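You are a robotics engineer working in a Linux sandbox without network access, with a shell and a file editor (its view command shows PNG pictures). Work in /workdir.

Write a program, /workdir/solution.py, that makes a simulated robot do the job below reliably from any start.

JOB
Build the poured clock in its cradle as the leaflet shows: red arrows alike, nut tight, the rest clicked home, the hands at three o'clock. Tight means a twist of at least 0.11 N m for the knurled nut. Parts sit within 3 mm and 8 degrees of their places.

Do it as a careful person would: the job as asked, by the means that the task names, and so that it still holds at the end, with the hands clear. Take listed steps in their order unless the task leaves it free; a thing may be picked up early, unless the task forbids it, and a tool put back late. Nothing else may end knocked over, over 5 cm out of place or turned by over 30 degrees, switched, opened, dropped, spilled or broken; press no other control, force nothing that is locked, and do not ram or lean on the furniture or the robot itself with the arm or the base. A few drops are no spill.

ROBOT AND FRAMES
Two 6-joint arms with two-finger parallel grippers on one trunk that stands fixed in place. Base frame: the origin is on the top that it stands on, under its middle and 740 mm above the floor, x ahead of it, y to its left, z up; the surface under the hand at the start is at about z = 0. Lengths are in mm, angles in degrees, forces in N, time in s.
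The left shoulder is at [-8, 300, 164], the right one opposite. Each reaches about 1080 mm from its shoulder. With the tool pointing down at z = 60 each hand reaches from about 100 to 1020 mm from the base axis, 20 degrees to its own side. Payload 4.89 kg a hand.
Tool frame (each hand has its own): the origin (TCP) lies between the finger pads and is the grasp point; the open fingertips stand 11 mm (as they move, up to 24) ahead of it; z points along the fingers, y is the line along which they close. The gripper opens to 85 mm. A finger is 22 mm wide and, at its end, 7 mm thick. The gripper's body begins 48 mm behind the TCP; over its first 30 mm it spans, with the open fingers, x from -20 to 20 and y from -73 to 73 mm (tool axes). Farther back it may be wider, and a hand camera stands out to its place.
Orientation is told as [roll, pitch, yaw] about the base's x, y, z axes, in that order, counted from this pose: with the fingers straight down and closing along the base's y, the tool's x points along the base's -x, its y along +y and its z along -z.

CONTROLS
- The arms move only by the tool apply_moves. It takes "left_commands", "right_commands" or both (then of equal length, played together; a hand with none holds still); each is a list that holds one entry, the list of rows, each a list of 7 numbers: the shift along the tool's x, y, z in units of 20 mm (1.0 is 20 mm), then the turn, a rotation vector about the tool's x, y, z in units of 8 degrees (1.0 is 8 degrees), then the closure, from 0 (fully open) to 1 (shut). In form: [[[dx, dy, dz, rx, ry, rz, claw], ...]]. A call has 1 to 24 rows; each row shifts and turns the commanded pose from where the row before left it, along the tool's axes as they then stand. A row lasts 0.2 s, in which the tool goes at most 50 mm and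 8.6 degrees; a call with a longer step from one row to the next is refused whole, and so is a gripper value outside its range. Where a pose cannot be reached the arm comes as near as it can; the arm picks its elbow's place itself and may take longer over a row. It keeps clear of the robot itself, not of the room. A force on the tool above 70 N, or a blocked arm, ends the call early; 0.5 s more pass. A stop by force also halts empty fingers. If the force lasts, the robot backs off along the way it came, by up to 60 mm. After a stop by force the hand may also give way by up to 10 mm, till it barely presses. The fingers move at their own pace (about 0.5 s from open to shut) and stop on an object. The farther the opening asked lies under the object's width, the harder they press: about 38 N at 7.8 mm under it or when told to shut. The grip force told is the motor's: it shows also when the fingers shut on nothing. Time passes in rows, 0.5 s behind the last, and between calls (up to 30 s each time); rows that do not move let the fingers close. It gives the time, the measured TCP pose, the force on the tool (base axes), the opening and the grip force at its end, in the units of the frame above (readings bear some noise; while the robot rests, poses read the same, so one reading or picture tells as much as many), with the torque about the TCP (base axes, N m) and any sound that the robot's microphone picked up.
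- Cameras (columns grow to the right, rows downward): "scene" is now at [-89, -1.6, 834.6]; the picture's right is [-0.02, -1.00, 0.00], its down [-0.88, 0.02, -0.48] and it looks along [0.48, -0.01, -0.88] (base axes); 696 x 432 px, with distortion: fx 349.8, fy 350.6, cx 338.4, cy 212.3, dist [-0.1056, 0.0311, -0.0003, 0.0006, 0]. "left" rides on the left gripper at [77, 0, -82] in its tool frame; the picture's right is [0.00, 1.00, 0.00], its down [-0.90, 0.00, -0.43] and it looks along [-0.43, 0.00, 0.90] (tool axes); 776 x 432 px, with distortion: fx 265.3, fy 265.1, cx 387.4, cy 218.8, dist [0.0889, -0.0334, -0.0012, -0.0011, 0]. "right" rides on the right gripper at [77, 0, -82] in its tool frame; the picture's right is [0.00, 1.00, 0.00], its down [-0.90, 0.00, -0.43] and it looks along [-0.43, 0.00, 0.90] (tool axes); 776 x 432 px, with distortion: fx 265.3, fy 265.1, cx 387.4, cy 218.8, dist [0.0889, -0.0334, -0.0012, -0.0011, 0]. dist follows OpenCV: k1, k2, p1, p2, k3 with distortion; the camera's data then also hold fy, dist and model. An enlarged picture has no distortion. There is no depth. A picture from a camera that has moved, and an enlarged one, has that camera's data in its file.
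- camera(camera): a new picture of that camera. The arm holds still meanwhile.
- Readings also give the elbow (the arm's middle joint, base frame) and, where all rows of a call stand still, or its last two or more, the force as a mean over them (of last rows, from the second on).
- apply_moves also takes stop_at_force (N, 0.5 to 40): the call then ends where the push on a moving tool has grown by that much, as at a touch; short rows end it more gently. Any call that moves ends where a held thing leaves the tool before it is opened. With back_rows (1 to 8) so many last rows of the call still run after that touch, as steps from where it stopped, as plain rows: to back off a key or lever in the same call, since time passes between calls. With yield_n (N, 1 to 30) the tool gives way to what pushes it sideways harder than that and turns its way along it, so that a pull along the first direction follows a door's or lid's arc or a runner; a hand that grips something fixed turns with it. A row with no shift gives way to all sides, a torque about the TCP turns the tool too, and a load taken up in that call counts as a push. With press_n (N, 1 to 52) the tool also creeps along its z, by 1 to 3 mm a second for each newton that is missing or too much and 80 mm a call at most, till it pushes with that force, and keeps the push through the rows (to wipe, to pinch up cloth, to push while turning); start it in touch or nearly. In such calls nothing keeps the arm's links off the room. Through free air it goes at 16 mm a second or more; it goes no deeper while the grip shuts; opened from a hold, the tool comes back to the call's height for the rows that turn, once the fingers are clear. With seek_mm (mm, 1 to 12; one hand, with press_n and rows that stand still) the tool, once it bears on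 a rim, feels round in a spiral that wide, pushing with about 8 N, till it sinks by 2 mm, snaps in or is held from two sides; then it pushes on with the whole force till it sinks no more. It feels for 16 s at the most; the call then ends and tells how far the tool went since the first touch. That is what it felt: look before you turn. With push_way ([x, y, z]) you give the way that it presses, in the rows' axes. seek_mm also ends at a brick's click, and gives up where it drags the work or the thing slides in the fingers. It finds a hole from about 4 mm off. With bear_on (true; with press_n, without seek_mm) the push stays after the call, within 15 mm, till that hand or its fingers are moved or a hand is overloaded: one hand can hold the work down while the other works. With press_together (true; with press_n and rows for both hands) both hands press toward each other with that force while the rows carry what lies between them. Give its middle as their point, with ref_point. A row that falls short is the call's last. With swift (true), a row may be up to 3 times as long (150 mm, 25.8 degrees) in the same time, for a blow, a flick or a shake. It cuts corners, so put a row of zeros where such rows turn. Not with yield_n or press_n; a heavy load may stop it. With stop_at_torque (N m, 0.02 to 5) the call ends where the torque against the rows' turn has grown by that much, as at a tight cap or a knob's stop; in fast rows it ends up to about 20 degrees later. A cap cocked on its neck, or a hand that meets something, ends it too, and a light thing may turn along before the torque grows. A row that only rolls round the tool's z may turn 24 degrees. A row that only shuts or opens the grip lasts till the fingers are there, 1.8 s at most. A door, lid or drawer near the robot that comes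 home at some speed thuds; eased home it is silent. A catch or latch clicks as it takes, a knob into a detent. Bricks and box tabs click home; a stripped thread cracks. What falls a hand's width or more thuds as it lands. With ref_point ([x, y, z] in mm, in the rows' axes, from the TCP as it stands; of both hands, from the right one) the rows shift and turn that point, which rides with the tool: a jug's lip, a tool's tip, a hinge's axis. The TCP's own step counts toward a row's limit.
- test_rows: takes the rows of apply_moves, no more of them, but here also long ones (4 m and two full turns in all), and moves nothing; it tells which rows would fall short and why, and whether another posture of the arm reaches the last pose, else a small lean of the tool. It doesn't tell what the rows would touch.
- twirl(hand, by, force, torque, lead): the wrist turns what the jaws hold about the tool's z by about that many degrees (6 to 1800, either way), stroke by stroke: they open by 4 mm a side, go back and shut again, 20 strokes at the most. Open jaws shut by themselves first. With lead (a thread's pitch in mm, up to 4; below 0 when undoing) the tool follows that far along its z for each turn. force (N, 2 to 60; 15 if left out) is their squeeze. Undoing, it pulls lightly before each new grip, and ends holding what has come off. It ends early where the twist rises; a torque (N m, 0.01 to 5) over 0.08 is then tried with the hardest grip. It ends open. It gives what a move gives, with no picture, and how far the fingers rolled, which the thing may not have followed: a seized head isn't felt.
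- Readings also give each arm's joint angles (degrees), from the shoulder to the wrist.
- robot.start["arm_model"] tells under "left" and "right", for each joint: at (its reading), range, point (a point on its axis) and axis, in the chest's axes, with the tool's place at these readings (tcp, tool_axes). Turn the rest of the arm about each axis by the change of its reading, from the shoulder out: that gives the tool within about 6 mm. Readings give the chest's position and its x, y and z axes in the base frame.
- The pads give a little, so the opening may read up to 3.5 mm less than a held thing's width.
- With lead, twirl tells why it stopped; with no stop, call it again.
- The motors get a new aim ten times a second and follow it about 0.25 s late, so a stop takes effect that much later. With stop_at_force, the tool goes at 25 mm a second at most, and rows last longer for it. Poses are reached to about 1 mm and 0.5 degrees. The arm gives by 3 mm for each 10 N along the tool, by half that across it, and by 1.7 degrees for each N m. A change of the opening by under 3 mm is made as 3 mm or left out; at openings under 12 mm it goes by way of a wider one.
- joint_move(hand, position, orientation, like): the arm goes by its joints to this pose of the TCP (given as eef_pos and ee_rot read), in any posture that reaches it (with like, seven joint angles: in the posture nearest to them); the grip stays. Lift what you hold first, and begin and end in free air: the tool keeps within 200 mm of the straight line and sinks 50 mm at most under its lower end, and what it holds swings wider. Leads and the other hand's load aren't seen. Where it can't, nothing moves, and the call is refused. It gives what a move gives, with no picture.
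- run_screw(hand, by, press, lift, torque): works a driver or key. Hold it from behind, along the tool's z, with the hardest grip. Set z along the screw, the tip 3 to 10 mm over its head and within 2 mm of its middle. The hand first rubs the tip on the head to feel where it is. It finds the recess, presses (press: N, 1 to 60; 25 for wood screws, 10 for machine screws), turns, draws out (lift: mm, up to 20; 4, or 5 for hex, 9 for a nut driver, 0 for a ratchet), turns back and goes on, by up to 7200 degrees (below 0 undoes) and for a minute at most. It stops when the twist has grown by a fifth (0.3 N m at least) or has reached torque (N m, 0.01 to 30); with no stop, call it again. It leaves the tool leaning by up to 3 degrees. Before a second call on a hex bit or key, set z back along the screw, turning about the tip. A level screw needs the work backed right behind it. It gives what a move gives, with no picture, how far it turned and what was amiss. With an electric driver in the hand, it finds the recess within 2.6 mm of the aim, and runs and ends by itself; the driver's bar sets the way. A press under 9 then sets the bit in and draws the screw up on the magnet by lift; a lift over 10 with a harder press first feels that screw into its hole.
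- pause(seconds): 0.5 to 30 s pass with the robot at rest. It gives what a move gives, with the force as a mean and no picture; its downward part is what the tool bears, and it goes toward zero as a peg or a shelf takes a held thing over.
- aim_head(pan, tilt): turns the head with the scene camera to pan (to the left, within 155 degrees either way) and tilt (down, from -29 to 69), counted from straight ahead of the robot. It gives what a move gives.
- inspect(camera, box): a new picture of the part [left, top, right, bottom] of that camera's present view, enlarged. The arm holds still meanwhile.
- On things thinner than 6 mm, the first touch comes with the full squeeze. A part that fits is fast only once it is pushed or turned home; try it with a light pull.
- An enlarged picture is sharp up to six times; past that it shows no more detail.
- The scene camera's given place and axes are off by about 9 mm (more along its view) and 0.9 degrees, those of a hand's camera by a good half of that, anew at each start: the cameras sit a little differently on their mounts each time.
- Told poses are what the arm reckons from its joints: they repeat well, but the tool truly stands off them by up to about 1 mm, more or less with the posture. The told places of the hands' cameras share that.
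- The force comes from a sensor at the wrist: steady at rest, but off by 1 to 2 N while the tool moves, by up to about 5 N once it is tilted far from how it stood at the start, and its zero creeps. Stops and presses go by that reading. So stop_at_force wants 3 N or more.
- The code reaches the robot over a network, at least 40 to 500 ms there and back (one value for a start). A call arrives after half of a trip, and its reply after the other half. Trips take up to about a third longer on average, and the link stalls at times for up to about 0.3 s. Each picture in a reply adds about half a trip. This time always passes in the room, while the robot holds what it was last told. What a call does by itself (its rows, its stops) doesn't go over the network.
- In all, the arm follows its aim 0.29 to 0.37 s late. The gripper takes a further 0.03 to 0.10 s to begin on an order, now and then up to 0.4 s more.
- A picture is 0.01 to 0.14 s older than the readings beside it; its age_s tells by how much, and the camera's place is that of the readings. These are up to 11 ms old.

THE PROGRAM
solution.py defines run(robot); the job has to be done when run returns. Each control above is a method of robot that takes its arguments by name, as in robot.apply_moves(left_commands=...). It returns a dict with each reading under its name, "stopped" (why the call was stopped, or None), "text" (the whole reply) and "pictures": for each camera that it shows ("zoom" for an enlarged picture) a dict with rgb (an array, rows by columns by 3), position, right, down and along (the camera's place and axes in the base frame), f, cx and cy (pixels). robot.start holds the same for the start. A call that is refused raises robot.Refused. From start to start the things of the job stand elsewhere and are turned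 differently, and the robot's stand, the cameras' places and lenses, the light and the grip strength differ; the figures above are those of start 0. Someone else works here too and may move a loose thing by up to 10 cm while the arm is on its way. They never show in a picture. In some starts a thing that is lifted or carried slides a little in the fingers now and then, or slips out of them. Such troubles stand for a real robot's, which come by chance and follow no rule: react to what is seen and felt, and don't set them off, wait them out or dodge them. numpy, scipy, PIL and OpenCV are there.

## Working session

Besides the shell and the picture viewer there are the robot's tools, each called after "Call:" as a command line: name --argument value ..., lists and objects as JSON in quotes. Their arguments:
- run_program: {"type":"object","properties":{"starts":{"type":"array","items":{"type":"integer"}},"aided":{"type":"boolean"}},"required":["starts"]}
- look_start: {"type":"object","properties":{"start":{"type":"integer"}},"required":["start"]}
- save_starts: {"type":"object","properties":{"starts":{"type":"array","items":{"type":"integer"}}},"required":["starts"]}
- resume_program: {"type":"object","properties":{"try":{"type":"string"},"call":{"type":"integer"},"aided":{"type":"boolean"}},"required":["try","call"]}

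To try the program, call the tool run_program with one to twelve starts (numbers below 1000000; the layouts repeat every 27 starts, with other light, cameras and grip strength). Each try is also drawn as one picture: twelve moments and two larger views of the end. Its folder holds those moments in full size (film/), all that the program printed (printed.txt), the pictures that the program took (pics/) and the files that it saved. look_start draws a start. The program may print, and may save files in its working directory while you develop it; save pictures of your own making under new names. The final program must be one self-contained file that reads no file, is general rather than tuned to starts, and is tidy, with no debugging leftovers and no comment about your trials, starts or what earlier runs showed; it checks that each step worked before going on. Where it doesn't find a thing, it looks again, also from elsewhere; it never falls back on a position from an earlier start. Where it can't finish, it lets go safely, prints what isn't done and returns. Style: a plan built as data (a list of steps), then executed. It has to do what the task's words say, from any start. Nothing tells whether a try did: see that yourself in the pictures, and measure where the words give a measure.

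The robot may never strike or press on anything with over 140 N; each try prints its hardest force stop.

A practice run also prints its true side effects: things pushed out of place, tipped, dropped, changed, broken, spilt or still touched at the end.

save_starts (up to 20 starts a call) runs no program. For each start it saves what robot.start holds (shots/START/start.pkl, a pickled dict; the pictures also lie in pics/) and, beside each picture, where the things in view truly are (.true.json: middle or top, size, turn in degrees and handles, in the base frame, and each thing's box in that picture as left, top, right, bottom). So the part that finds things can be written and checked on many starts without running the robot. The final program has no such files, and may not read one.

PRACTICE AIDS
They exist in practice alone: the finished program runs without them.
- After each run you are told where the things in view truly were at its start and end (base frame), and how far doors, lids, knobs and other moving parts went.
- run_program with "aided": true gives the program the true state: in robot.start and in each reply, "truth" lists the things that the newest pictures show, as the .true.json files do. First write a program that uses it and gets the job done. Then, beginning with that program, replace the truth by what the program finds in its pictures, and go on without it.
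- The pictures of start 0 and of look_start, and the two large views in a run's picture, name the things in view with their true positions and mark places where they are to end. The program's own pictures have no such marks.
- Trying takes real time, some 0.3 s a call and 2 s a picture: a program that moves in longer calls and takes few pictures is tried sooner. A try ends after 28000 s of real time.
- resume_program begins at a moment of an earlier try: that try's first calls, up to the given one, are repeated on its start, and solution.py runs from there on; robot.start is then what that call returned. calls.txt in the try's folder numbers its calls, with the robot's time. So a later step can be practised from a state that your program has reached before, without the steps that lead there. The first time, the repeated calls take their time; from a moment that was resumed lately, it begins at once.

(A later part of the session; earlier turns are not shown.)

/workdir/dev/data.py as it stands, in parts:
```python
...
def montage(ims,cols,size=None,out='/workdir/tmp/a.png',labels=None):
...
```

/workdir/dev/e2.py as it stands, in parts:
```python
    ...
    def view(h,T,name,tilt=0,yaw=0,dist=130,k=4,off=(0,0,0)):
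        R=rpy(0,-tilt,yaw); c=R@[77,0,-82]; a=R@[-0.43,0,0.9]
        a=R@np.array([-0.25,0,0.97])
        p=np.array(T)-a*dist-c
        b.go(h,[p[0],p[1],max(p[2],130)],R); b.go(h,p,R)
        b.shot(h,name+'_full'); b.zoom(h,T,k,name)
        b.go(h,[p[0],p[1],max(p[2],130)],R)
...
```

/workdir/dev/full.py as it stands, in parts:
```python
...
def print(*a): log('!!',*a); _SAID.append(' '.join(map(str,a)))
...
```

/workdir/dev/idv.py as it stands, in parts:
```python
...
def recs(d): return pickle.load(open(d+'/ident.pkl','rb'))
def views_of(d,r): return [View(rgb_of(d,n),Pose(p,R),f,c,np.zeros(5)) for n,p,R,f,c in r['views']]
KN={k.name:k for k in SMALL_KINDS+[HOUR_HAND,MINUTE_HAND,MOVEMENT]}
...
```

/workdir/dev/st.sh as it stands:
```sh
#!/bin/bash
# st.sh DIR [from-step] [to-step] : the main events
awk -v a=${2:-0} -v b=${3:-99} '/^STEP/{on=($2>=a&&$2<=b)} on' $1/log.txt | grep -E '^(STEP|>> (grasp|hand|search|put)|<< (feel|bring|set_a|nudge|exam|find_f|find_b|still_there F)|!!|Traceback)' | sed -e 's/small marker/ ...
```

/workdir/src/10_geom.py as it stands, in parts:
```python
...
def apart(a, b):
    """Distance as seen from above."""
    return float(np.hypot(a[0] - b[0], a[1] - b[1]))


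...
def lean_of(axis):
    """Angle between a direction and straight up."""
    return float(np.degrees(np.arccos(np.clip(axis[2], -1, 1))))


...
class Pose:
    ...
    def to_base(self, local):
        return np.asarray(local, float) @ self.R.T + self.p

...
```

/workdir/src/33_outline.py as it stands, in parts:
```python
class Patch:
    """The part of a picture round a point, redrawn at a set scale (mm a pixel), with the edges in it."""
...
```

Call:
run_program --starts '[1,2,5,7,9,12]' --aided true

```text
start 1: the program ran to its end; ended at 2578 s after 1112 calls; force stops 0; side effects: none; picture: runs/037_start1/film.png
truly, at the start (base frame, mm): clock movement middle [214.0, 264.0, 28.0], turned 114.0 degrees; poured clock face middle [425.0, 372.0, 65.0], turned -40.0 degrees; dial washer middle [410.0, -165.0, 14.0], turned -90.0 degrees; knurled nut middle [188.0, -199.0, 4.0], turned 172.0 degrees; large hour marker middle [168.0, 73.0, 8.0], turned 171.0 degrees; large hour marker middle [513.0, -130.0, 8.0], turned 60.0 degrees; large hour marker middle [429.0, -342.0, 8.0], turned 143.0 degrees; large hour marker middle [241.0, -161.0, 9.0], turned -90.0 degrees; small hour marker middle [501.0, 22.0, 7.0], turned -179.0 degrees; small hour marker middle [139.0, -191.0, 7.0], turned -60.0 degrees; small hour marker middle [330.0, 3.0, 7.0], turned 150.0 degrees; small hour marker middle [438.0, -230.0, 7.0], turned 38.0 degrees; small hour marker middle [327.0, -199.0, 6.0], turned 47.0 degrees; small hour marker middle [409.0, 127.0, 16.0], turned 93.0 degrees; small hour marker middle [362.0, 168.0, 16.0], turned -138.0 degrees; short hour hand middle [410.0, -80.0, 15.0], turned -90.0 degrees
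truly, at the end (base frame, mm): poured clock face middle [361.0, 110.0, 64.0], turned -91.0 degrees; dial washer middle [361.0, 110.0, 70.0], turned -148.0 degrees; large hour marker middle [168.0, 73.0, 8.0], turned 171.0 degrees; large hour marker middle [513.0, -130.0, 8.0], turned 60.0 degrees; large hour marker middle [429.0, -342.0, 8.0], turned 143.0 degrees; large hour marker middle [241.0, -161.0, 9.0], turned -90.0 degrees; small hour marker middle [218.0, 137.0, 7.0], turned 2.0 degrees; small hour marker middle [501.0, 22.0, 7.0], turned -179.0 degrees; small hour marker middle [139.0, -191.0, 7.0], turned -60.0 degrees; small hour marker middle [357.0, -22.0, 6.0], turned -178.0 degrees; small hour marker middle [438.0, -230.0, 7.0], turned 38.0 degrees; small hour marker middle [327.0, -199.0, 6.0], turned 47.0 degrees; small hour marker middle [203.0, 9.0, 7.0], turned -15.0 degrees; small hour marker middle [162.0, 170.0, 7.0], turned 29.0 degrees; short hour hand middle [361.0, 94.0, 85.0], turned -90.0 degrees; long minute hand middle [425.0, -29.0, 4.0], turned 57.0 degrees
a part slipped out of the fingers | let go of washer | let go of hour hand | let go of nut | let go of minute hand | the fingers did not get hold of the minute ha
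CAP
real 3309 s

start 2: the program ran to its end; ended at 2362 s after 1141 calls; force stops 0; side effects: none; picture: runs/037_start2/film.png
truly, at the start (base frame, mm): clock movement middle [249.0, 197.0, 28.0], turned -91.0 degrees; poured clock face middle [316.0, 359.0, 65.0], turned -62.0 degrees; dial washer middle [408.0, -221.0, 13.0], turned -86.0 degrees; knurled nut middle [123.0, -130.0, 4.0], turned -92.0 degrees; large hour marker middle [483.0, -3.0, 8.0], turned 167.0 degrees; large hour marker middle [147.0, -193.0, 8.0], turned -165.0 degrees; large hour marker middle [90.0, -77.0, 8.0], turned 69.0 degrees; large hour marker middle [258.0, -370.0, 8.0], turned -163.0 degrees; small hour marker middle [408.0, 97.0, 16.0], turned -2.0 degrees; small hour marker middle [404.0, -29.0, 15.0], turned -161.0 degrees; small hour marker middle [302.0, 44.0, 16.0], turned 164.0 degrees; small hour marker middle [468.0, 178.0, 7.0], turned -157.0 degrees; short hour hand middle [417.0, -137.0, 15.0], turned -89.0 degrees; long minute hand middle [454.0, -142.0, 15.0], turned -176.0 degrees; centre cap middle [403.0, -274.0, 5.0], turned -74.0 degrees; drying block middle [316.0, 359.0, 30.0], turned -112.0 degrees
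truly, at the end (base frame, mm): clock movement middle [360.0, 60.0, 72.0], turned -90.0 degrees; poured clock face middle [360.0, 60.0, 64.0], turned -92.0 degrees; dial washer middle [360.0, 60.0, 70.0], turned -30.0 degrees; large hour marker middle [483.0, -3.0, 8.0], turned 167.0 degrees; large hour marker middle [147.0, -193.0, 8.0], turned -165.0 degrees; large hour marker middle [90.0, -77.0, 8.0], turned 69.0 degrees; large hour marker middle [258.0, -370.0, 8.0], turned -163.0 degrees; small hour marker middle [183.0, 123.0, 6.0], turned 90.0 degrees; small hour marker middle [199.0, -78.0, 6.0], turned -180.0 degrees; small hour marker middle [159.0, 182.0, 7.0], turned 150.0 degrees; small hour marker middle [468.0, 178.0, 7.0], turned -157.0 degrees; short hour hand middle [359.0, 44.0, 85.0], turned -92.0 degrees; long minute hand middle [427.0, -43.0, 2.0], turned 149.0 degrees; centre cap middle [403.0, -274.0, 5.0], turned -74.0 degrees; drying block middle [316.0, 359.0, 30.0], turned -112.0 degrees
ute hand | the fingers did not get hold of the minute ha | the fingers did not get hold of the minute ha | the fingers did not get hold of the minute ha | the fingers did not get hold of the minute ha
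CAP
real 3040 s

start 5: the program ran to its end; ended at 1987 s after 902 calls; force stops 1, the hardest at 70 N; side effects: none; picture: runs/037_start5/film.png
truly, at the start (base frame, mm): clock movement middle [208.0, 44.0, 28.0], turned -91.0 degrees; poured clock face middle [321.0, 261.0, 65.0], turned -60.0 degrees; dial washer middle [422.0, -320.0, 12.0], turned -102.0 degrees; knurled nut middle [365.0, -475.0, 4.0], turned 54.0 degrees; large hour marker middle [142.0, 37.0, 8.0], turned -27.0 degrees; large hour marker middle [475.0, -121.0, 8.0], turned 6.0 degrees; large hour marker middle [369.0, 7.0, 17.0], turned 139.0 degrees; large hour marker middle [368.0, -96.0, 17.0], turned 159.0 degrees; small hour marker middle [420.0, 121.0, 7.0], turned -114.0 degrees; small hour marker middle [360.0, -169.0, 7.0], turned -168.0 degrees; small hour marker middle [180.0, -157.0, 7.0], turned -164.0 degrees; small hour marker middle [504.0, -41.0, 7.0], turned 162.0 degrees; small hour marker middle [509.0, -162.0, 7.0], turned 116.0 degrees; small hour marker middle [126.0, -198.0, 7.0], turned 30.0 degrees; small hour marker middle [143.0, -244.0, 7.0], turned 77.0 degrees; small hour marker middle [276.0, 139.0, 7.0], turned -60.0 degrees
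truly, at the end (base frame, mm): clock movement middle [360.0, -40.0, 72.0], turned 0.0 degrees; poured clock face middle [359.0, -40.0, 64.0], turned -90.0 degrees; dial washer middle [359.0, -39.0, 70.0], turned -150.0 degrees; knurled nut middle [360.0, -40.0, 76.0], turned 58.0 degrees; large hour marker middle [142.0, 37.0, 8.0], turned -27.0 degrees; large hour marker middle [475.0, -121.0, 8.0], turned 6.0 degrees; large hour marker middle [481.0, 80.0, 8.0], turned 49.0 degrees; large hour marker middle [180.0, -79.0, 8.0], turned 69.0 degrees; small hour marker middle [420.0, 121.0, 7.0], turned -114.0 degrees; small hour marker middle [220.0, 60.0, 6.0], turned 14.0 degrees; small hour marker middle [180.0, -157.0, 7.0], turned -164.0 degrees; small hour marker middle [504.0, -41.0, 7.0], turned 162.0 degrees; small hour marker middle [509.0, -162.0, 7.0], turned 116.0 degrees; small hour marker middle [126.0, -198.0, 7.0], turned 30.0 degrees; small hour marker middle [143.0, -244.0, 7.0], turned 77.0 degrees; small hour marker middle [276.0, 139.0, 7.0], turned -60.0 degrees
let go of washer | let go of nut | let go of hour hand | let go of minute hand | the fingers did not get hold of the hour hand | the fingers did not get hold of the hour hand
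CAP
real 2794 s

start 7: the program ran to its end; ended at 1886 s after 853 calls; force stops 0; side effects: none; picture: runs/037_start7/film.png
truly, at the start (base frame, mm): clock movement middle [127.0, 189.0, 28.0], turned -58.0 degrees; poured clock face middle [408.0, 224.0, 65.0], turned -63.0 degrees; dial washer middle [426.0, -266.0, 12.0], turned -98.0 degrees; knurled nut middle [85.0, -190.0, 4.0], turned 141.0 degrees; large hour marker middle [425.0, -21.0, 17.0], turned 158.0 degrees; large hour marker middle [366.0, -325.0, 8.0], turned 119.0 degrees; large hour marker middle [123.0, -68.0, 8.0], turned -138.0 degrees; small hour marker middle [409.0, 126.0, 7.0], turned 125.0 degrees; small hour marker middle [179.0, -261.0, 7.0], turned -34.0 degrees; small hour marker middle [515.0, -225.0, 7.0], turned -79.0 degrees; small hour marker middle [503.0, 13.0, 7.0], turned 28.0 degrees; small hour marker middle [132.0, -6.0, 7.0], turned -127.0 degrees; small hour marker middle [322.0, -351.0, 7.0], turned 72.0 degrees; small hour marker middle [176.0, -225.0, 7.0], turned -45.0 degrees; short hour hand middle [410.0, -180.0, 15.0], turned -90.0 degrees; long minute hand middle [460.0, -190.0, 15.0], turned 180.0 degrees
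truly, at the end (base frame, mm): clock movement middle [360.0, 10.0, 72.0], turned -89.0 degrees; poured clock face middle [360.0, 10.0, 64.0], turned -86.0 degrees; dial washer middle [361.0, 10.0, 70.0], turned -87.0 degrees; knurled nut middle [360.0, 10.0, 76.0], turned 160.0 degrees; large hour marker middle [125.0, -296.0, 8.0], turned -171.0 degrees; large hour marker middle [200.0, -51.0, 8.0], turned 142.0 degrees; large hour marker middle [366.0, -325.0, 8.0], turned 119.0 degrees; large hour marker middle [123.0, -68.0, 8.0], turned -138.0 degrees; small hour marker middle [179.0, -261.0, 7.0], turned -34.0 degrees; small hour marker middle [515.0, -225.0, 7.0], turned -79.0 degrees; small hour marker middle [503.0, 13.0, 7.0], turned 28.0 degrees; small hour marker middle [189.0, 31.0, 7.0], turned 27.0 degrees; small hour marker middle [132.0, -6.0, 7.0], turned -127.0 degrees; small hour marker middle [322.0, -351.0, 7.0], turned 72.0 degrees; small hour marker middle [176.0, -225.0, 7.0], turned -45.0 degrees; short hour hand middle [399.0, -128.0, 10.0], turned -94.0 degrees
let go of washer | let go of nut | let go of hour hand | the fingers did not get hold of the hour hand
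CAP
real 2557 s

start 9: the program ran to its end; ended at 1325 s after 545 calls; force stops 0; side effects: none; picture: runs/037_start9/film.png
truly, at the start (base frame, mm): clock movement middle [136.0, 210.0, 28.0], turned -15.0 degrees; poured clock face middle [395.0, 228.0, 65.0], turned -13.0 degrees; dial washer middle [431.0, -272.0, 10.0], turned -107.0 degrees; knurled nut middle [334.0, -448.0, 4.0], turned -160.0 degrees; large hour marker middle [340.0, -298.0, 7.0], turned -176.0 degrees; large hour marker middle [383.0, -360.0, 8.0], turned 44.0 degrees; large hour marker middle [252.0, 82.0, 8.0], turned -73.0 degrees; large hour marker middle [392.0, 70.0, 17.0], turned -117.0 degrees; small hour marker middle [540.0, -199.0, 7.0], turned -91.0 degrees; small hour marker middle [243.0, -70.0, 7.0], turned 68.0 degrees; small hour marker middle [487.0, -47.0, 7.0], turned -134.0 degrees; small hour marker middle [496.0, 129.0, 7.0], turned -3.0 degrees; small hour marker middle [502.0, 91.0, 7.0], turned 36.0 degrees; small hour marker middle [200.0, -90.0, 7.0], turned 98.0 degrees; small hour marker middle [482.0, -102.0, 7.0], turned -108.0 degrees; small hour marker middle [233.0, 141.0, 7.0], turned -96.0 degrees
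truly, at the end (base frame, mm): 
a part slipped out of the fingers | let go of washer | found no washer that can be picked up
CAP
real 1987 s

start 12: the program ran to its end; ended at 1566 s after 888 calls; force stops 0; side effects: none; picture: runs/037_start12/film.png
truly, at the start (base frame, mm): clock movement middle [166.0, 155.0, 28.0], turned 100.0 degrees; poured clock face middle [358.0, 343.0, 65.0], turned -13.0 degrees; dial washer middle [354.0, -213.0, 14.0], turned -97.0 degrees; knurled nut middle [48.0, -185.0, 4.0], turned -168.0 degrees; large hour marker middle [303.0, 114.0, 17.0], turned 155.0 degrees; large hour marker middle [353.0, 104.0, 17.0], turned 135.0 degrees; large hour marker middle [378.0, 7.0, 17.0], turned -158.0 degrees; large hour marker middle [252.0, 94.0, 17.0], turned 43.0 degrees; small hour marker middle [413.0, -227.0, 11.0], turned -86.0 degrees; small hour marker middle [85.0, -69.0, 7.0], turned 0.0 degrees; small hour marker middle [328.0, -373.0, 7.0], turned -152.0 degrees; small hour marker middle [116.0, -244.0, 7.0], turned 167.0 degrees; small hour marker middle [475.0, -260.0, 7.0], turned -84.0 degrees; small hour marker middle [413.0, 148.0, 7.0], turned 131.0 degrees; small hour marker middle [130.0, 21.0, 7.0], turned 4.0 degrees; small hour marker middle [461.0, 24.0, 7.0], turned 161.0 degrees
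truly, at the end (base frame, mm): poured clock face middle [311.0, 61.0, 65.0], turned -88.0 degrees; dial washer middle [311.0, 61.0, 71.0], turned -20.0 degrees; knurled nut middle [221.0, 62.0, 73.0], turned 145.0 degrees; large hour marker middle [251.0, 221.0, 8.0], turned 65.0 degrees; large hour marker middle [430.0, 200.0, 8.0], turned 106.0 degrees; large hour marker middle [150.0, -119.0, 8.0], turned 172.0 degrees; large hour marker middle [150.0, -39.0, 8.0], turned 43.0 degrees; small hour marker middle [413.0, -227.0, 11.0], turned -86.0 degrees; small hour marker middle [85.0, -69.0, 7.0], turned 0.0 degrees; small hour marker middle [328.0, -373.0, 7.0], turned -152.0 degrees; small hour marker middle [116.0, -244.0, 7.0], turned 167.0 degrees; small hour marker middle [475.0, -260.0, 7.0], turned -84.0 degrees; small hour marker middle [413.0, 148.0, 7.0], turned 131.0 degrees; small hour marker middle [130.0, 21.0, 7.0], turned 4.0 degrees; small hour marker middle [461.0, 24.0, 7.0], turned 161.0 degrees; short hour hand middle [360.0, -131.0, 15.0], turned -87.0 degrees
let go of washer | the nut is no longer where it was | let go of nut
CAP
real 2222 s
```

```bash
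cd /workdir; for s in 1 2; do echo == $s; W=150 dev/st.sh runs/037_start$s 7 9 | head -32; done
```

```text
== 1
STEP 7 677 click the hour hand on, pointing at three real1996 cpu454
ex hour hand [160.4 -70.3 4.0] t4 b-0 fit0.84 23s
>> grasp right hour hand [160.4 -70.3 4.0] t4 b-0 fit0.84 w16.0 gap25 skew0.0 lean0 held[-0.0 0.0 25.5] at[144.4 -70.3 26.4]
<< find_blade -0.75 1s
<< bring_over [360.4 110.3 82.0] 9s
<< feel_top 0.6 6s
<< find_blade -0.25 1s
STEP 8 721 click the minute hand on, pointing at twelve real2108 cpu460
ex minute hand [460.9 -92.8 16.2] t1 b-88 fit0.85 21s
>> grasp right minute hand [460.9 -92.8 16.2] t1 b-88 fit0.85 w16.0 gap25 skew0.0 lean0 held[-0.0 0.0 25.5] at[459.9 -66.8 38.6]
!! minute hand [418.1 7.0 149.5]
!! let go of minute hand
>> search minute hand
ex minute hand [424.4 -27.7 7.2] t4 b-32 fit0.76 19s
<< set_aside False 1s
<< nudge False 36s
>> search minute hand
ex minute hand [424.2 -27.7 7.6] t4 b-32 fit0.75 30s
>> grasp right minute hand [424.2 -27.7 7.6] t4 b-32 fit0.75 w16.0 gap25 skew0.0 lean0 held[-6.8 -0.0 26.3] at[408.1 -17.6 29.4]
!! the fingers did not get hold of the minute hand
ex minute hand [424.1 -29.0 5.9] t6 b-32 fit0.71 31s
<< set_aside False 1s
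<< nudge False 41s
>> search minute hand
ex None 14s
ex minute hand [424.3 -27.8 6.5] t6 b-32 fit0.70 24s
<< set_aside False 1s
<< nudge False 33s
>> search minute hand
ex minute hand [424.1 -27.8 5.9] t7 b-32 fit0.70 26s
<< set_aside False 1s
<< nudge False 29s
== 2
STEP 7 607 click the hour hand on, pointing at three real1639 cpu285
ex hour hand [417.0 -136.5 16.2] t1 b-89 fit0.71 26s
<< still_there False 1s
ex hour hand [416.9 -136.6 15.3] t1 b-90 fit0.71 17s
>> grasp right hour hand [417.0 -136.5 16.2] t1 b-89 fit0.71 w16.0 gap25 skew0.0 lean0 held[0.0 -0.0 25.5] at[416.9 -120.5 38.4]
!! hour hand [405.6 -84.3 147.3]
!! let go of hour hand
>> search hour hand
ex hour hand [404.8 -94.2 11.1] t12 b97 fit0.70 31s
>> grasp right hour hand [404.8 -94.2 11.1] t12 b97 fit0.70 w16.0 gap25 skew0.0 lean12 held[-0.0 -0.0 25.5] at[402.9 -74.0 29.7]
<< find_blade -0.5 1s
<< bring_over [360.3 60.0 82.0] 8s
<< find_blade -2.25 1s
STEP 8 687 click the minute hand on, pointing at twelve real1840 cpu320
ex minute hand [454.3 -141.7 16.0] t0 b-86 fit0.84 21s
>> grasp right minute hand [454.3 -141.7 16.0] t0 b-86 fit0.84 w16.0 gap25 skew0.0 lean0 held[-0.0 -0.0 25.5] at[452.3 -115.7 38.4]
!! minute hand [397.5 -11.9 151.4]
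!! let go of minute hand
>> search minute hand
ex minute hand [382.1 -60.5 6.6] t9 b-64 fit0.75 16s
<< set_aside False 0s
<< nudge True 28s
>> search minute hand
ex None 43s
ex minute hand [423.7 -42.8 6.1] t1 b65 fit0.71 22s
>> grasp right minute hand [423.7 -42.8 6.1] t1 b65 fit0.71 w16.0 gap25 skew0.0 lean0 held[7.0 -0.0 26.7] at[409.7 -72.7 29.3]
!! the fingers did not get hold of the minute hand
ex minute hand [426.3 -43.1 6.3] t8 b65 fit0.73 46s
>> grasp right minute hand [426.3 -43.1 6.3] t8 b65 fit0.73 w16.0 gap25 skew0.0 lean0 held[5.9 -0.0 25.9] at[413.0 -72.2 29.5]
!! the fingers did not get hold of the minute hand
ex minute hand [424.0 -41.6 5.3] t2 b63 fit0.72 23s
>> grasp right minute hand [424.0 -41.6 5.3] t2 b63 fit0.72 w16.0 gap22 skew0.0 lean0 held[8.0 -0.0 27.1] at[408.3 -71.8 29.3]
```

```bash
cd /workdir; cat dev/idv.py dev/data.py; cat src/33_outline.py
```

```text
# idv.py DIR x y : pictures of identify calls near a point, with the best outline
from data import *
def recs(d): return pickle.load(open(d+'/ident.pkl','rb'))
def views_of(d,r): return [View(rgb_of(d,n),Pose(p,R),f,c,np.zeros(5)) for n,p,R,f,c in r['views']]
KN={k.name:k for k in SMALL_KINDS+[HOUR_HAND,MINUTE_HAND,MOVEMENT]}
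def room_of(d,r):
    st=calls(d)[0]; chest=Pose(np.array(st['chest position']),np.array(st['chest axes']).T)
    room=Room(Pose(*r['rack']),Pose(*r['cradle']),[Arm(st['arm_model'][h],chest) for h in HANDS]); room.face=r['face'] and Pose(*r['face']); return room
if __name__=='__main__':
    d='/workdir/runs/'+sys.argv[1]; p=vec(*map(float,sys.argv[2:5])); ims=[];lab=[]
    for r in recs(d):
        if apart(r['point'],p)<12:
            for v in views_of(d,r):
                ims.append(Patch(v,p,30,0.25).view.rgb); lab.append(f"{len(r['views'])} {r['out'] and round(r['out'][3],2)}")
    montage(ims[:15],5,labels=lab)
import pickle,glob,os,sys
exec(''.join(open(f).read() for f in sorted(glob.glob('/workdir/src/*.py'))))
@lru_cache(None)
def calls(d):
    f=open(d+'/calls.pkl','rb'); start=pickle.load(f); C=[]
    while True:
        try: C.append(pickle.load(f))
        except Exception: return start,C
@lru_cache(None)
def picmap(d):
    ns=[c[0] for c in calls(d)[1] if isinstance(c[3],dict) and c[3]['pictures']]
    fs=sorted([f for f in glob.glob(d+'/pics/*.png') if '/000_' not in f],key=lambda f:int(os.path.basename(f).split('_')[0]))
    return dict(zip(ns,fs[-len(ns):] if len(fs)>len(ns) else fs))
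def rgb_of(d,n): return cv2.imread(picmap(d)[n])[:,:,::-1].copy()
def dataset(d):
    D,T=pickle.load(open(d+'/data.pkl','rb'))
    for r in D: r['dir']=d
    return D,T
def view_of(r): return View(rgb_of(r['dir'],r['n']),Pose(*r['camera']),r['focal'],r['centre'],np.zeros(5))
def montage(ims,cols,size=None,out='/workdir/tmp/a.png',labels=None):
    size=size or ims[0].shape[1::-1]; L=[]
    for i,im in enumerate(ims):
        im=np.clip(im,0,255).astype(np.uint8)
        if im.ndim==2: im=np.dstack([im]*3)
        im=cv2.resize(im,size,interpolation=cv2.INTER_AREA)[:,:,::-1].copy()
        if labels: cv2.putText(im,str(labels[i]),(3,12),0,0.42,(0,0,0),3); cv2.putText(im,str(labels[i]),(3,12),0,0.42,(255,255,255),1)
        L.append(im)
    while len(L)%cols: L.append(np.zeros_like(L[0]))
    cv2.imwrite(out,np.vstack([np.hstack(L[i:i+cols]) for i in range(0,len(L),cols)]))
SETS=['/workdir/runs/'+s for s in '011_start0 011_start1 011_start5 011_start9 011_start11 011_start16 011_start20 011_start22 010_start6 010_start12 010_start17 009_start2'.split()]
def calib(d):
    f=d+'/calib.pkl'
    if not os.path.exists(f):
        D,T=dataset(d)
        v=view_of([r for r in D if r['tag']=='scene2'][0])
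        rack,_=rack_in(v,flat_pose(vec(300,-100,14),0),(220,380),1.4)
        S=[]
        for r in D:
            if r['tag']=='rack':
                v=view_of(r); s=rack_sighting(v,rack)
                if s: S.append((r['cam'],v,*s))
        m,rack=adjust_mounts(S,rack)
        pickle.dump(({h:(m[h].p,m[h].R) for h in m},rack.p,rack.yaw,len(S)),open(f,'wb'))
    m,p,yaw,n=pickle.load(open(f,'rb'))
    return {h:Pose(*m[h]) for h in m},flat_pose(p,yaw)
def cview(r): return view_of(r).mounted(calib(r['dir'])[0][r['cam']])
def tool_of(r):
    C=[c for c in calls(r['dir'])[1] if c[0]<=r['n'] and isinstance(c[3],dict) and 'time_s' in c[3]][-1][3]; h=r['cam']
    return Pose(np.array(C[h+'_eef_pos'],float),Rotation.from_euler('xyz',C[h+'_ee_rot'],degrees=True).as_matrix()@tool_down(0))
def draw(im,uv,col=(255,0,255),closed=True,th=1):
    cv2.polylines(im,[np.round(np.asarray(uv)*16).astype(np.int32).reshape(-1,1,2)],closed,col,th,cv2.LINE_AA,4)
np.set_printoptions(suppress=True,linewidth=200,precision=2)
def snapv(d,pat):
    f=sorted(glob.glob(f'{d}/snap_*{pat}.pkl'))[0]; rgb,p,R,fo,ce,H=pickle.load(open(f,'rb'))
    return View(rgb,Pose(p,R),fo,ce,np.zeros(5)),{h:(Pose(*H[h][:2]),H[h][2]) for h in H}
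def side_plan(v,c,half,step,gain=1.3,grid=5):
    n=unit(at_height(v.camera.p-c,0)); fr=Pose(c,np.stack([-UP,np.cross(n,-UP),n],1))
    pl=Plan(v,fr,half,step); im=np.clip(pl.rgb*gain,0,255).astype(np.uint8)
    for z in range(-50,150,1):
        r=int(round(pl.pixel(at_height(c,z))[0]))
        cv2.line(im,(0,r),(14 if z%grid==0 else 6,r),(255,0,255),1)
        if z%grid==0: cv2.putText(im,str(z),(16,r+4),0,0.4,(255,0,255),1)
    return pl,im
def view_at(d,n,corr=None):
    c=[c for c in calls(d)[1] if c[0]==n][0]; p=dict(c[3]['pictures']['zoom']); p['rgb']=rgb_of(d,n); v=View.of(p)
    return v.mounted(corr[c[2]['camera']]) if corr else v
def mounts_of(d,upto=46):
    C=[c for c in calls(d)[1] if c[1]=='inspect' and c[0]<=upto]
    rack,_=rack_in(view_at(d,C[0][0]),flat_pose(vec(300,-100,14),0),(220,380),1.4); rack=Pose(at_height(rack.p,14),rack.R); S=[]
    for c in C[1:11]:
        v=view_at(d,c[0]); s=rack_sighting(v,rack)
        if s: S.append((c[2]['camera'],v,*s))
    return adjust_mounts(S,rack)
class Patch:
    """The part of a picture round a point, redrawn at a set scale (mm a pixel), with the edges in it."""

    def __init__(self, view, point, reach, scale):
        along = unit(point - view.camera.p)
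        right = unit(np.cross(view.camera.R[:, 1], along))
        axes = np.stack([right, np.cross(along, right), along], 1)
        half = int(reach / scale)
        x, y = np.meshgrid(*[np.arange(-half, half + 1) * scale] * 2)
        points = Pose(point, axes).to_base(np.stack([x, y, 0 * x], -1))
        focal = norm(point - view.camera.p) / scale
        self.view = View(view.sample(points), Pose(view.camera.p, axes), vec(focal, focal), vec(half, half), np.zeros(5))
        self.scale, self.seen = scale, view.shows(points)
        tones = tones_of(self.view.rgb)
        dy, dx = np.gradient(tones, axis=(0, 1))
        self.tensor = np.stack([dx * dx, dx * dy, dy * dy], -1).sum(2) * self.seen[..., None]
        self.floor = 0.012 + 2.5 * np.sqrt(np.median(self.tensor[..., 0] + self.tensor[..., 2]))
        radius = np.hypot(x, y) / reach
        arrow = cv2.dilate(np.uint8(tones[..., 2] > 0.85), np.ones((3, 3))) > 0
        tones[arrow] = np.median(tones[radius > 0.85], 0)
        self.gold = float(np.mean(tones[radius * reach < 10, 1] > 0.85))
        self.figure = self.unlike_ground(tones, radius)

    @staticmethod
    def unlike_ground(tones, radius):
        """From 0 to 1: how much each pixel differs from the colours round the patch's rim, shade apart."""
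        ground = tones[radius > 0.85]
        change = tones[:, :, None] - ground[::len(ground) // 80]
        change[..., 0] = np.maximum(change[..., 0], 0) + np.maximum(-change[..., 0] - 0.4, 0)
        distance = np.sqrt(np.partition(np.einsum("...i,...i", change, change), 3, axis=-1)[..., 3])
        return np.clip(distance / max(0.8 * np.percentile(distance[radius < 0.6], 85), 0.08), 0, 1).astype(np.float32)

    @staticmethod
    def at(image, pixels):
        pixels = pixels.astype(np.float32)
        return cv2.remap(image, pixels[..., 0], pixels[..., 1], cv2.INTER_LINEAR)

    def edge(self, pixels, normals):
        """How strong an edge runs across the normals at these pixels."""
        xx, xy, yy = np.moveaxis(self.at(self.tensor, pixels), -1, 0)
        x, y = normals[:, 0, None], normals[:, 1, None]
        across = np.maximum(xx * x * x + 2 * xy * x * y + yy * y * y, 0)
        return np.maximum(np.sqrt(across) - 1.2 * np.sqrt(np.maximum(xx + yy - across, 0)), 0)

    def contrast(self, pixels, normals):
        """From -1 to 1: whether the figure lies inside these pixels and the ground outside."""
        step = normals[:, None] * (0.35 / self.scale + 1.5)
        return self.at(self.figure, pixels - step) - self.at(self.figure, pixels + step)

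    def support(self, pixels, normals, outer):
        """Up to 1: how well the picture bears out an edge at these pixels."""
        edge = self.edge(pixels, normals)
        edge = edge / (edge + self.floor)
        return np.where(outer[:, None], 0.6 * edge + 0.4 * self.contrast(pixels, normals), edge)


def outline(kind, pose, view, spacing):
    """The edges that a camera sees of a part: points in its frame, normals in the picture, which are its outline."""
    hulls, points, normals = [], [], []
    for piece in kind.pieces:
        pixels = view.project(pose.to_base(piece)).astype(np.float32)
        order = cv2.convexHull(pixels, returnPoints=False)[:, 0]
        corners, sides = pixels[order], np.roll(pixels[order], -1, 0) - pixels[order]
        lengths = np.linalg.norm(sides, axis=1) + 1e-6
        outward = sides[:, ::-1] * [1, -1] / lengths[:, None]
        ends = np.cumsum(lengths)
        at = np.arange(spacing / 2, ends[-1], spacing)
        side = np.searchsorted(ends, at)
        share = ((ends[side] - at) / lengths[side])[:, None]
        hulls.append((outward, (outward * corners).sum(1)))
        points.append(piece[order][side] * share + piece[np.roll(order, -1)][side] * (1 - share))
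        normals.append(outward[side])
    for i in range(len(points)):
        pixels = view.project(pose.to_base(points[i]))
        bare = np.ones(len(pixels), bool)
        for outward, limit in hulls[:i] + hulls[i + 1:]:
            bare &= (pixels @ outward.T - limit).max(1) > 0.8
        points[i], normals[i] = points[i][bare], normals[i][bare]
    outer = sum(map(len, points))
    for radius, z, facing in kind.rims:
        if facing * unit(pose.to_local(view.camera.p))[2] > 0.35:
            size = radius * view.focal[0] / norm(pose.p - view.camera.p)
            ring = circle(radius, max(8, int(4 * size / spacing))) + z * UP
            pixels = view.project(pose.to_base(ring))
            sides = np.roll(pixels, -1, 0) - np.roll(pixels, 1, 0)
            points.append(ring)
            normals.append(sides[:, ::-1] * [1, -1] / np.linalg.norm(sides, axis=1, keepdims=True))
    return np.concatenate(points), np.concatenate(normals), np.arange(sum(map(len, points))) < outer


def resting(kind, tilt, yaw, spot):
    """The pose of a part that is tilted towards yaw and has its middle over a spot of a surface."""
    axes = turn(UP, yaw) @ turn(heading(90), tilt)
    middle = axes @ kind.middle
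    return Pose(spot - at_height(middle, (kind.points @ axes.T)[:, 2].min()), axes)


def yaws_of(kind, tilt):
    if tilt % 180:
        return range(0, 360, 15)
    return range(0, 360 // kind.symmetry, 4) if kind.symmetry else [0]


def slide_to_fit(kind, pose, patch, reach):
    """Slides a part over its surface to where its outline fits a patch best; gives the fit and the pose."""
    points, normals, outer = outline(kind, pose, patch.view, 4.0)
    steps = np.arange(-int(reach / patch.scale), int(reach / patch.scale) + 1, 1.5)
    shifts = np.stack(np.meshgrid(steps, steps), -1).reshape(-1, 2)
    scores = patch.support(patch.view.project(pose.to_base(points))[:, None] + shifts, normals, outer).mean(0)
    middle, camera = pose.to_base(kind.middle), patch.view.camera
    aside = camera.R[:, :2] @ shifts[scores.argmax()] * camera.to_local(middle)[2] / patch.view.focal[0]
    return scores.max(), pose.shifted(patch.view.on_level(middle + aside, middle[2]) - middle)


def refine(kind, pose, patches, slack):
    """Draws a part's outline onto the edges of the patches; slack tells how far (mm, degrees) the pose may be off."""
    middle = pose.to_base(kind.middle)

    def moved(x):
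        return pose.turned(Rotation.from_rotvec(x[3:], degrees=True).as_matrix(), middle).shifted(x[:3])

    x = np.zeros(6)
    for reach in (5.0, 3.5, 2.5):
        terms, steps = [], np.arange(-reach, reach + 0.1, 0.5)
        for patch in patches:
            points, normals, outer = outline(kind, moved(x), patch.view, 3.0)
            pixels = patch.view.project(moved(x).to_base(points))
            across = pixels[:, None] + normals[:, None] * steps[:, None]
            strength = patch.edge(across, normals)
            strength[outer] *= np.clip(patch.contrast(across, normals)[outer], 0, 1) + 0.1
            weight = (strength * np.exp(-0.5 * (steps / reach) ** 2)) ** 6 + 1e-30
            best = strength.max(1)
            terms.append((patch.view, points, normals, pixels + normals * (weight @ steps / weight.sum(1))[:, None],
                          best / (best + patch.floor)))

        def misfit(x):
            now = moved(x)
            edges = np.concatenate([((view.project(now.to_base(points)) - goals) * normals).sum(1) * trust
                                    for view, points, normals, goals, trust in terms])
            return np.concatenate([np.sign(edges) * np.sqrt(0.3 * np.log1p((edges / 0.7) ** 2)), x / slack])

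        x = least_squares(misfit, x, max_nfev=6, x_scale=[1, 1, 1, 5, 5, 5]).x
    return fit_of(kind, moved(x), patches), moved(x)


def fit_of(kind, pose, patches):
    scores = []
    for patch in patches:
        points, normals, outer = outline(kind, pose, patch.view, 3.0)
        pixels = patch.view.project(pose.to_base(points))[:, None] + normals[:, None] * vec(-0.7, 0, 0.7)[:, None]
        scores.append(patch.support(pixels, normals, outer).max(1).mean())
    return float(np.mean(scores))
```

```bash
cd /workdir; cat > tmp/a.py <<'EOF'
from idv import *
ims=[];lab=[]
for s in (1,2,5,7):
    d=f'/workdir/runs/037_start{s}'; last=None
    for i,r in enumerate(recs(d)):
        if len(r['views'])==2 and 'hour hand' in r['kinds'] and r['out']:
            p=r['out'][1]
            if last is not None and apart(last,p)<10: continue
            last=p
            if p[2]>11 and p[2]<14 and lean_of(r['out'][2][:,2])<3: continue
            k=KN[r['out'][0]]; mid=Pose(p,r['out'][2]).to_base(k.middle)
            T=[t for t in r['truth'] if 'hand' in t['name'] and apart(np.array(t['centre']),mid)<30]
            print(s,i,r['out'][0],mid,T)
            for v in views_of(d,r):
                ims.append(Patch(v,mid,52,0.33).view.rgb); lab.append(f"{s}/{i} {r['out'][3]:.2f}")
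montage(ims[:20],4,labels=lab)
EOF
dev/py ../tmp/a.py | cut -c1-330
```

```text
1 110 hour hand [357.49 -71.95  18.42] []
1 148 hour hand [160.44 -70.34   4.03] []
1 153 minute hand [424.39 -27.7    7.19] []
2 145 hour hand [404.77 -94.25  11.1 ] [{'name': 'short hour hand', 'centre': [404.0, -94.0, 12.0], 'size': [68.0, 16.0, 6.0], 'yaw': -86.0, 'tilt': 15, 'foot_top_z': [0.0, 24.0]}]
2 181 minute hand [382.09 -60.5    6.64] [{'name': 'long minute hand', 'centre': [383.0, -61.0, 2.0], 'size': [16.0, 88.0, 6.0], 'yaw': 106.0, 'tilt': 177, 'foot_top_z': [-3.0, 8.0]}]
2 191 minute hand [423.7  -42.79   6.08] [{'name': 'long minute hand', 'centre': [424.0, -43.0, 2.0], 'size': [16.0, 88.0, 6.0], 'yaw': 155.0, 'tilt': 177, 'foot_top_z': [-4.0, 8.0]}]
5 150 hour hand [ 392.93 -182.12    7.23] []
5 158 hour hand [ 393.41 -182.27    8.42] []
5 214 minute hand [ 363.9  -111.75   72.4 ] []
7 134 hour hand [ 398.63 -127.69    7.12] []
```

View /workdir/tmp/a.png

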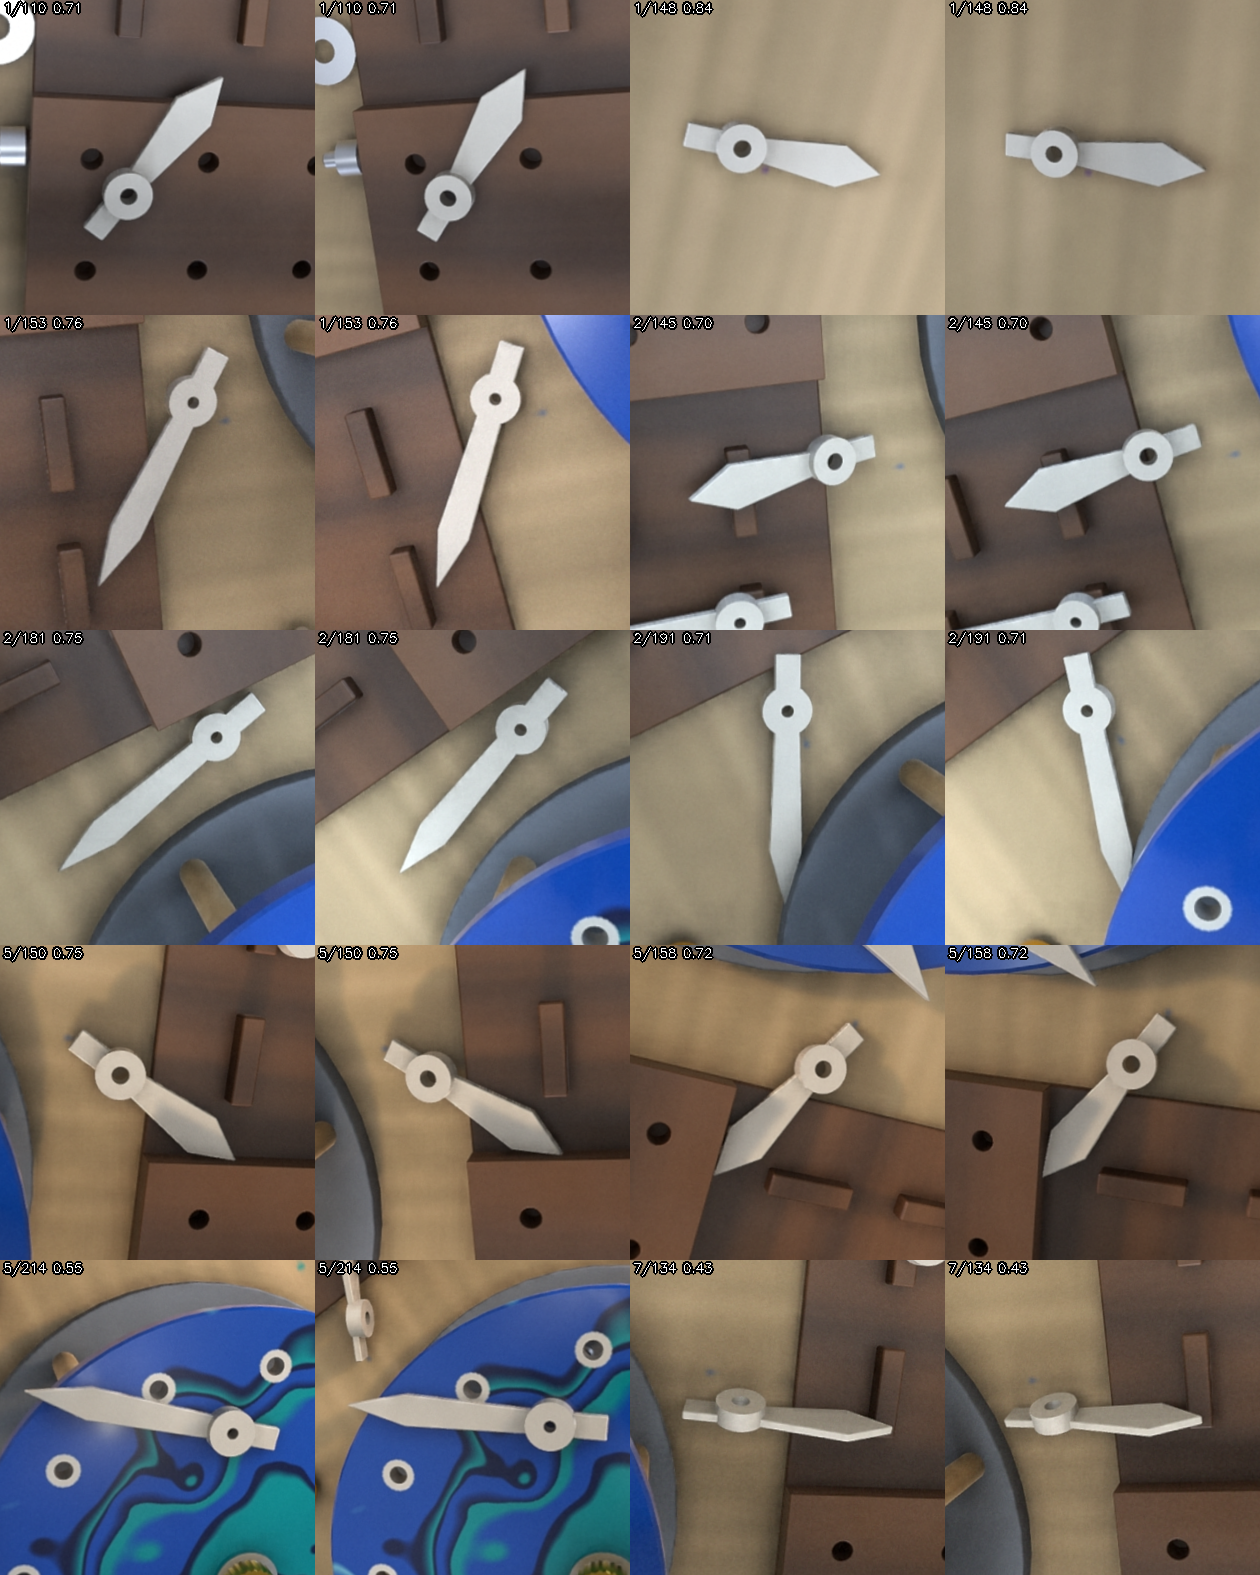

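```bash
cd /workdir; grep -A5 ">> grasp right hour hand \[39\|>> grasp left hour hand \[39" runs/037_start5/log.txt | cut -c1-200 | head -14; echo == 9;  W=150 dev/st.sh runs/037_start9 4 4 | head -24; echo == 12; W=150 dev/st.sh runs/037_start12 5 5 | head -24; awk '/DROP: nut/{on=1} on&&/^ID/' runs/037_start12/log.txt | cut -c1-50 | head -30 | paste - - 
```

```text
>> grasp right hour hand [393.5 -182.2 8.7] t8 b-122 fit0.74 w16.0 gap25 skew0.0 lean0 held[-7.6 -0.0 25.5] at[397.7 -175.5 29.2]
663 apply t=1488.3 {'stop_at_force': 4.0} R9 p[398.5 -175.8 31.2] r[0.0 -0.3 58.2] F[-0.9 0.1 -0.2] g24.8/0 stopped in row 9 (right hand): the force on the tool changed by as much as was asked; the co
664 apply t=1489.4  R1 p[398.5 -175.8 31.3] r[0.0 -0.3 58.2] F[-0.8 0.2 -0.3] g24.8/0 
665 apply t=1491.2  R5 p[397.7 -176.2 74.0] r[0.0 -0.3 58.2] F[-0.9 0.4 -0.8] g24.8/0 
!! click the hour hand on, pointing at three: the fingers did not get hold of the hour hand
666 test_ t=  every row is in reach
--
>> grasp right hour hand [393.6 -182.6 8.2] t5 b-121 fit0.71 w16.0 gap22 skew0.0 lean0 held[-6.7 -0.0 26.7] at[398.2 -174.9 30.4]
685 apply t=1533.7 {'stop_at_force': 4.0} R9 p[398.5 -175.1 31.4] r[0.0 -0.2 58.8] F[-0.7 -0.7 1.3] g22.0/0 
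686 apply t=1534.9  R1 p[396.7 -173.7 33.2] r[0.4 -0.1 58.9] F[-3.8 1.0 7.0] g6.4/35 stops so far: 1, the hardest at 70 N|stopped in row 1 (right hand): the force on the tool passed its limit at 70 N 
687 apply t=1536.1  R1 p[396.6 -173.8 33.3] r[0.4 -0.2 59.0] F[-0.9 -0.6 -0.5] g22.0/0 stops so far: 1, the hardest at 70 N
688 apply t=1537.9  R5 p[398.6 -174.8 75.9] r[0.0 0.2 58.9] F[-0.8 0.4 -1.1] g22.0/0 stops so far: 1, the hardest at 70 N
!! click the hour hand on, pointing at three: the fingers did not get hold of the hour hand
== 9
STEP 4 321 put the washer on the shaft real778 cpu177
ex washer [431.1 -271.8 11.0] t25 b-34 fit0.86 17s
>> grasp right washer [431.1 -271.8 11.0] t25 b-34 fit0.86 w24.0 gap33 skew0.0 lean0 held[5.0 0.0 19.6] at[434.7 -274.2 29.2]
!! washer [408.8 -179.7 146.8]
!! let go of washer
>> search washer
ex washer [435.3 -174.0 5.8] t1 b0 fit0.83 9s
<< set_aside False 9s
<< nudge True 24s
>> search washer
ex washer [435.4 -174.1 6.1] t1 b1 fit0.81 18s
<< set_aside False 11s
<< nudge True 51s
>> search washer
ex washer [435.2 -173.9 6.1] t1 b0 fit0.82 15s
<< set_aside False 11s
<< nudge True 47s
>> search washer
ex washer [435.4 -173.9 6.3] t2 b-26 fit0.83 14s
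<< set_aside False 5s
<< nudge True 49s
>> search washer
ex washer [435.2 -174.0 5.9] t1 b-0 fit0.82 18s
<< set_aside False 11s
== 12
STEP 5 443 screw the nut tight real1018 cpu235
ex nut [47.9 -185.0 4.0] t0 b-16 fit0.87 10s
<< still_there False 1s
ex None 12s
!! the nut is no longer where it was
ex nut [-3.8 -176.7 4.0] t0 b-14 fit0.85 13s
>> grasp right nut [-3.8 -176.7 4.0] t0 b-14 fit0.85 w19.6 gap29 skew0.0 lean12 held[5.8 0.0 26.1] at[-3.6 -176.7 26.7]
>> put_down right
!! nut [222.4 61.2 145.0]
!! let go of nut
>> search nut
ex cap [438.0 -124.6 9.2] t0 b-0 fit0.88 18s
ex other kit's cap [355.5 -454.8 6.6] t0 b-3 fit0.88 15s
ex other kit's cap [403.6 -454.8 6.5] t1 b1 fit0.88 11s
ex other kit's cap [307.6 -454.6 6.4] t0 b-0 fit0.90 11s
ex other kit's cap [260.6 -455.0 6.6] t0 b2 fit0.85 13s
ex lg [221.6 62.0 77.3] t179 b-143 fit0.65 17s
ex lg [251.0 221.3 7.9] t0 b2 fit0.86 9s
ex lg [149.7 -38.4 8.5] t0 b-6 fit0.86 22s
ex lg [149.2 -119.2 8.1] t0 b-7 fit0.86 8s
ex lg [431.0 199.9 8.5] t0 b-6 fit0.85 20s
>> search nut
Traceback (most recent call last):
ID 1 [209.7 74.3 8.0] 1.6s	ID 1 [218.1 101.9 8.0] 3.1s
ID 1 [212.1 88.7 8.0] 1.0s	ID 1 [226.5 117.5 8.0] 3.1s
ID 1 [208.5 59.9 8.0] 1.5s	ID 1 [234.9 129.5 8.0] 4.6s
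ID 1 [230.1 -0.1 8.0] 2.3s	ID 1 [260.1 146.3 8.0] 1.0s
ID 1 [238.5 -12.1 8.0] 0.9s	ID 1 [273.3 153.5 8.0] 1.0s
ID 1 [249.3 136.7 8.0] 1.7s	ID 1 [221.7 11.9 8.0] 2.7s
ID 1 other kit's cap 0.64 [219.9 62.3 75.1] tilt0 	ID 2 cap 0.88 [438.0 -124.6 9.2] tilt0 1.3s
ID 2 other kit's cap 0.88 [355.5 -454.8 6.6] tilt0	ID 2 other kit's cap 0.88 [403.6 -454.8 6.5] tilt1
ID 2 other kit's cap 0.90 [307.6 -454.6 6.4] tilt0	ID 2 other kit's cap 0.85 [260.6 -455.0 6.6] tilt0
ID 2 large marker 0.65 [221.6 62.0 77.3] tilt179 1	ID 2 large marker 0.86 [251.0 221.3 7.9] tilt0 1.4
ID 1 [295.5 163.3 8.0] 0.7s	ID 2 large marker 0.86 [149.7 -38.4 8.5] tilt0 1.5
ID 2 large marker 0.86 [149.2 -119.2 8.1] tilt0 1.	ID 2 large marker 0.85 [431.0 199.9 8.5] tilt0 2.0
ID 1 [260.1 407.9 8.0] 1.8s	ID 1 [150.9 193.1 8.0] 0.7s
ID 1 minute hand 0.42 [147.2 208.9 3.2] tilt0 1.7s	ID 1 [102.9 314.3 8.0] 0.9s
ID 1 [209.7 64.7 8.0] 1.8s	ID 1 [236.1 83.9 8.0] 1.4s
```

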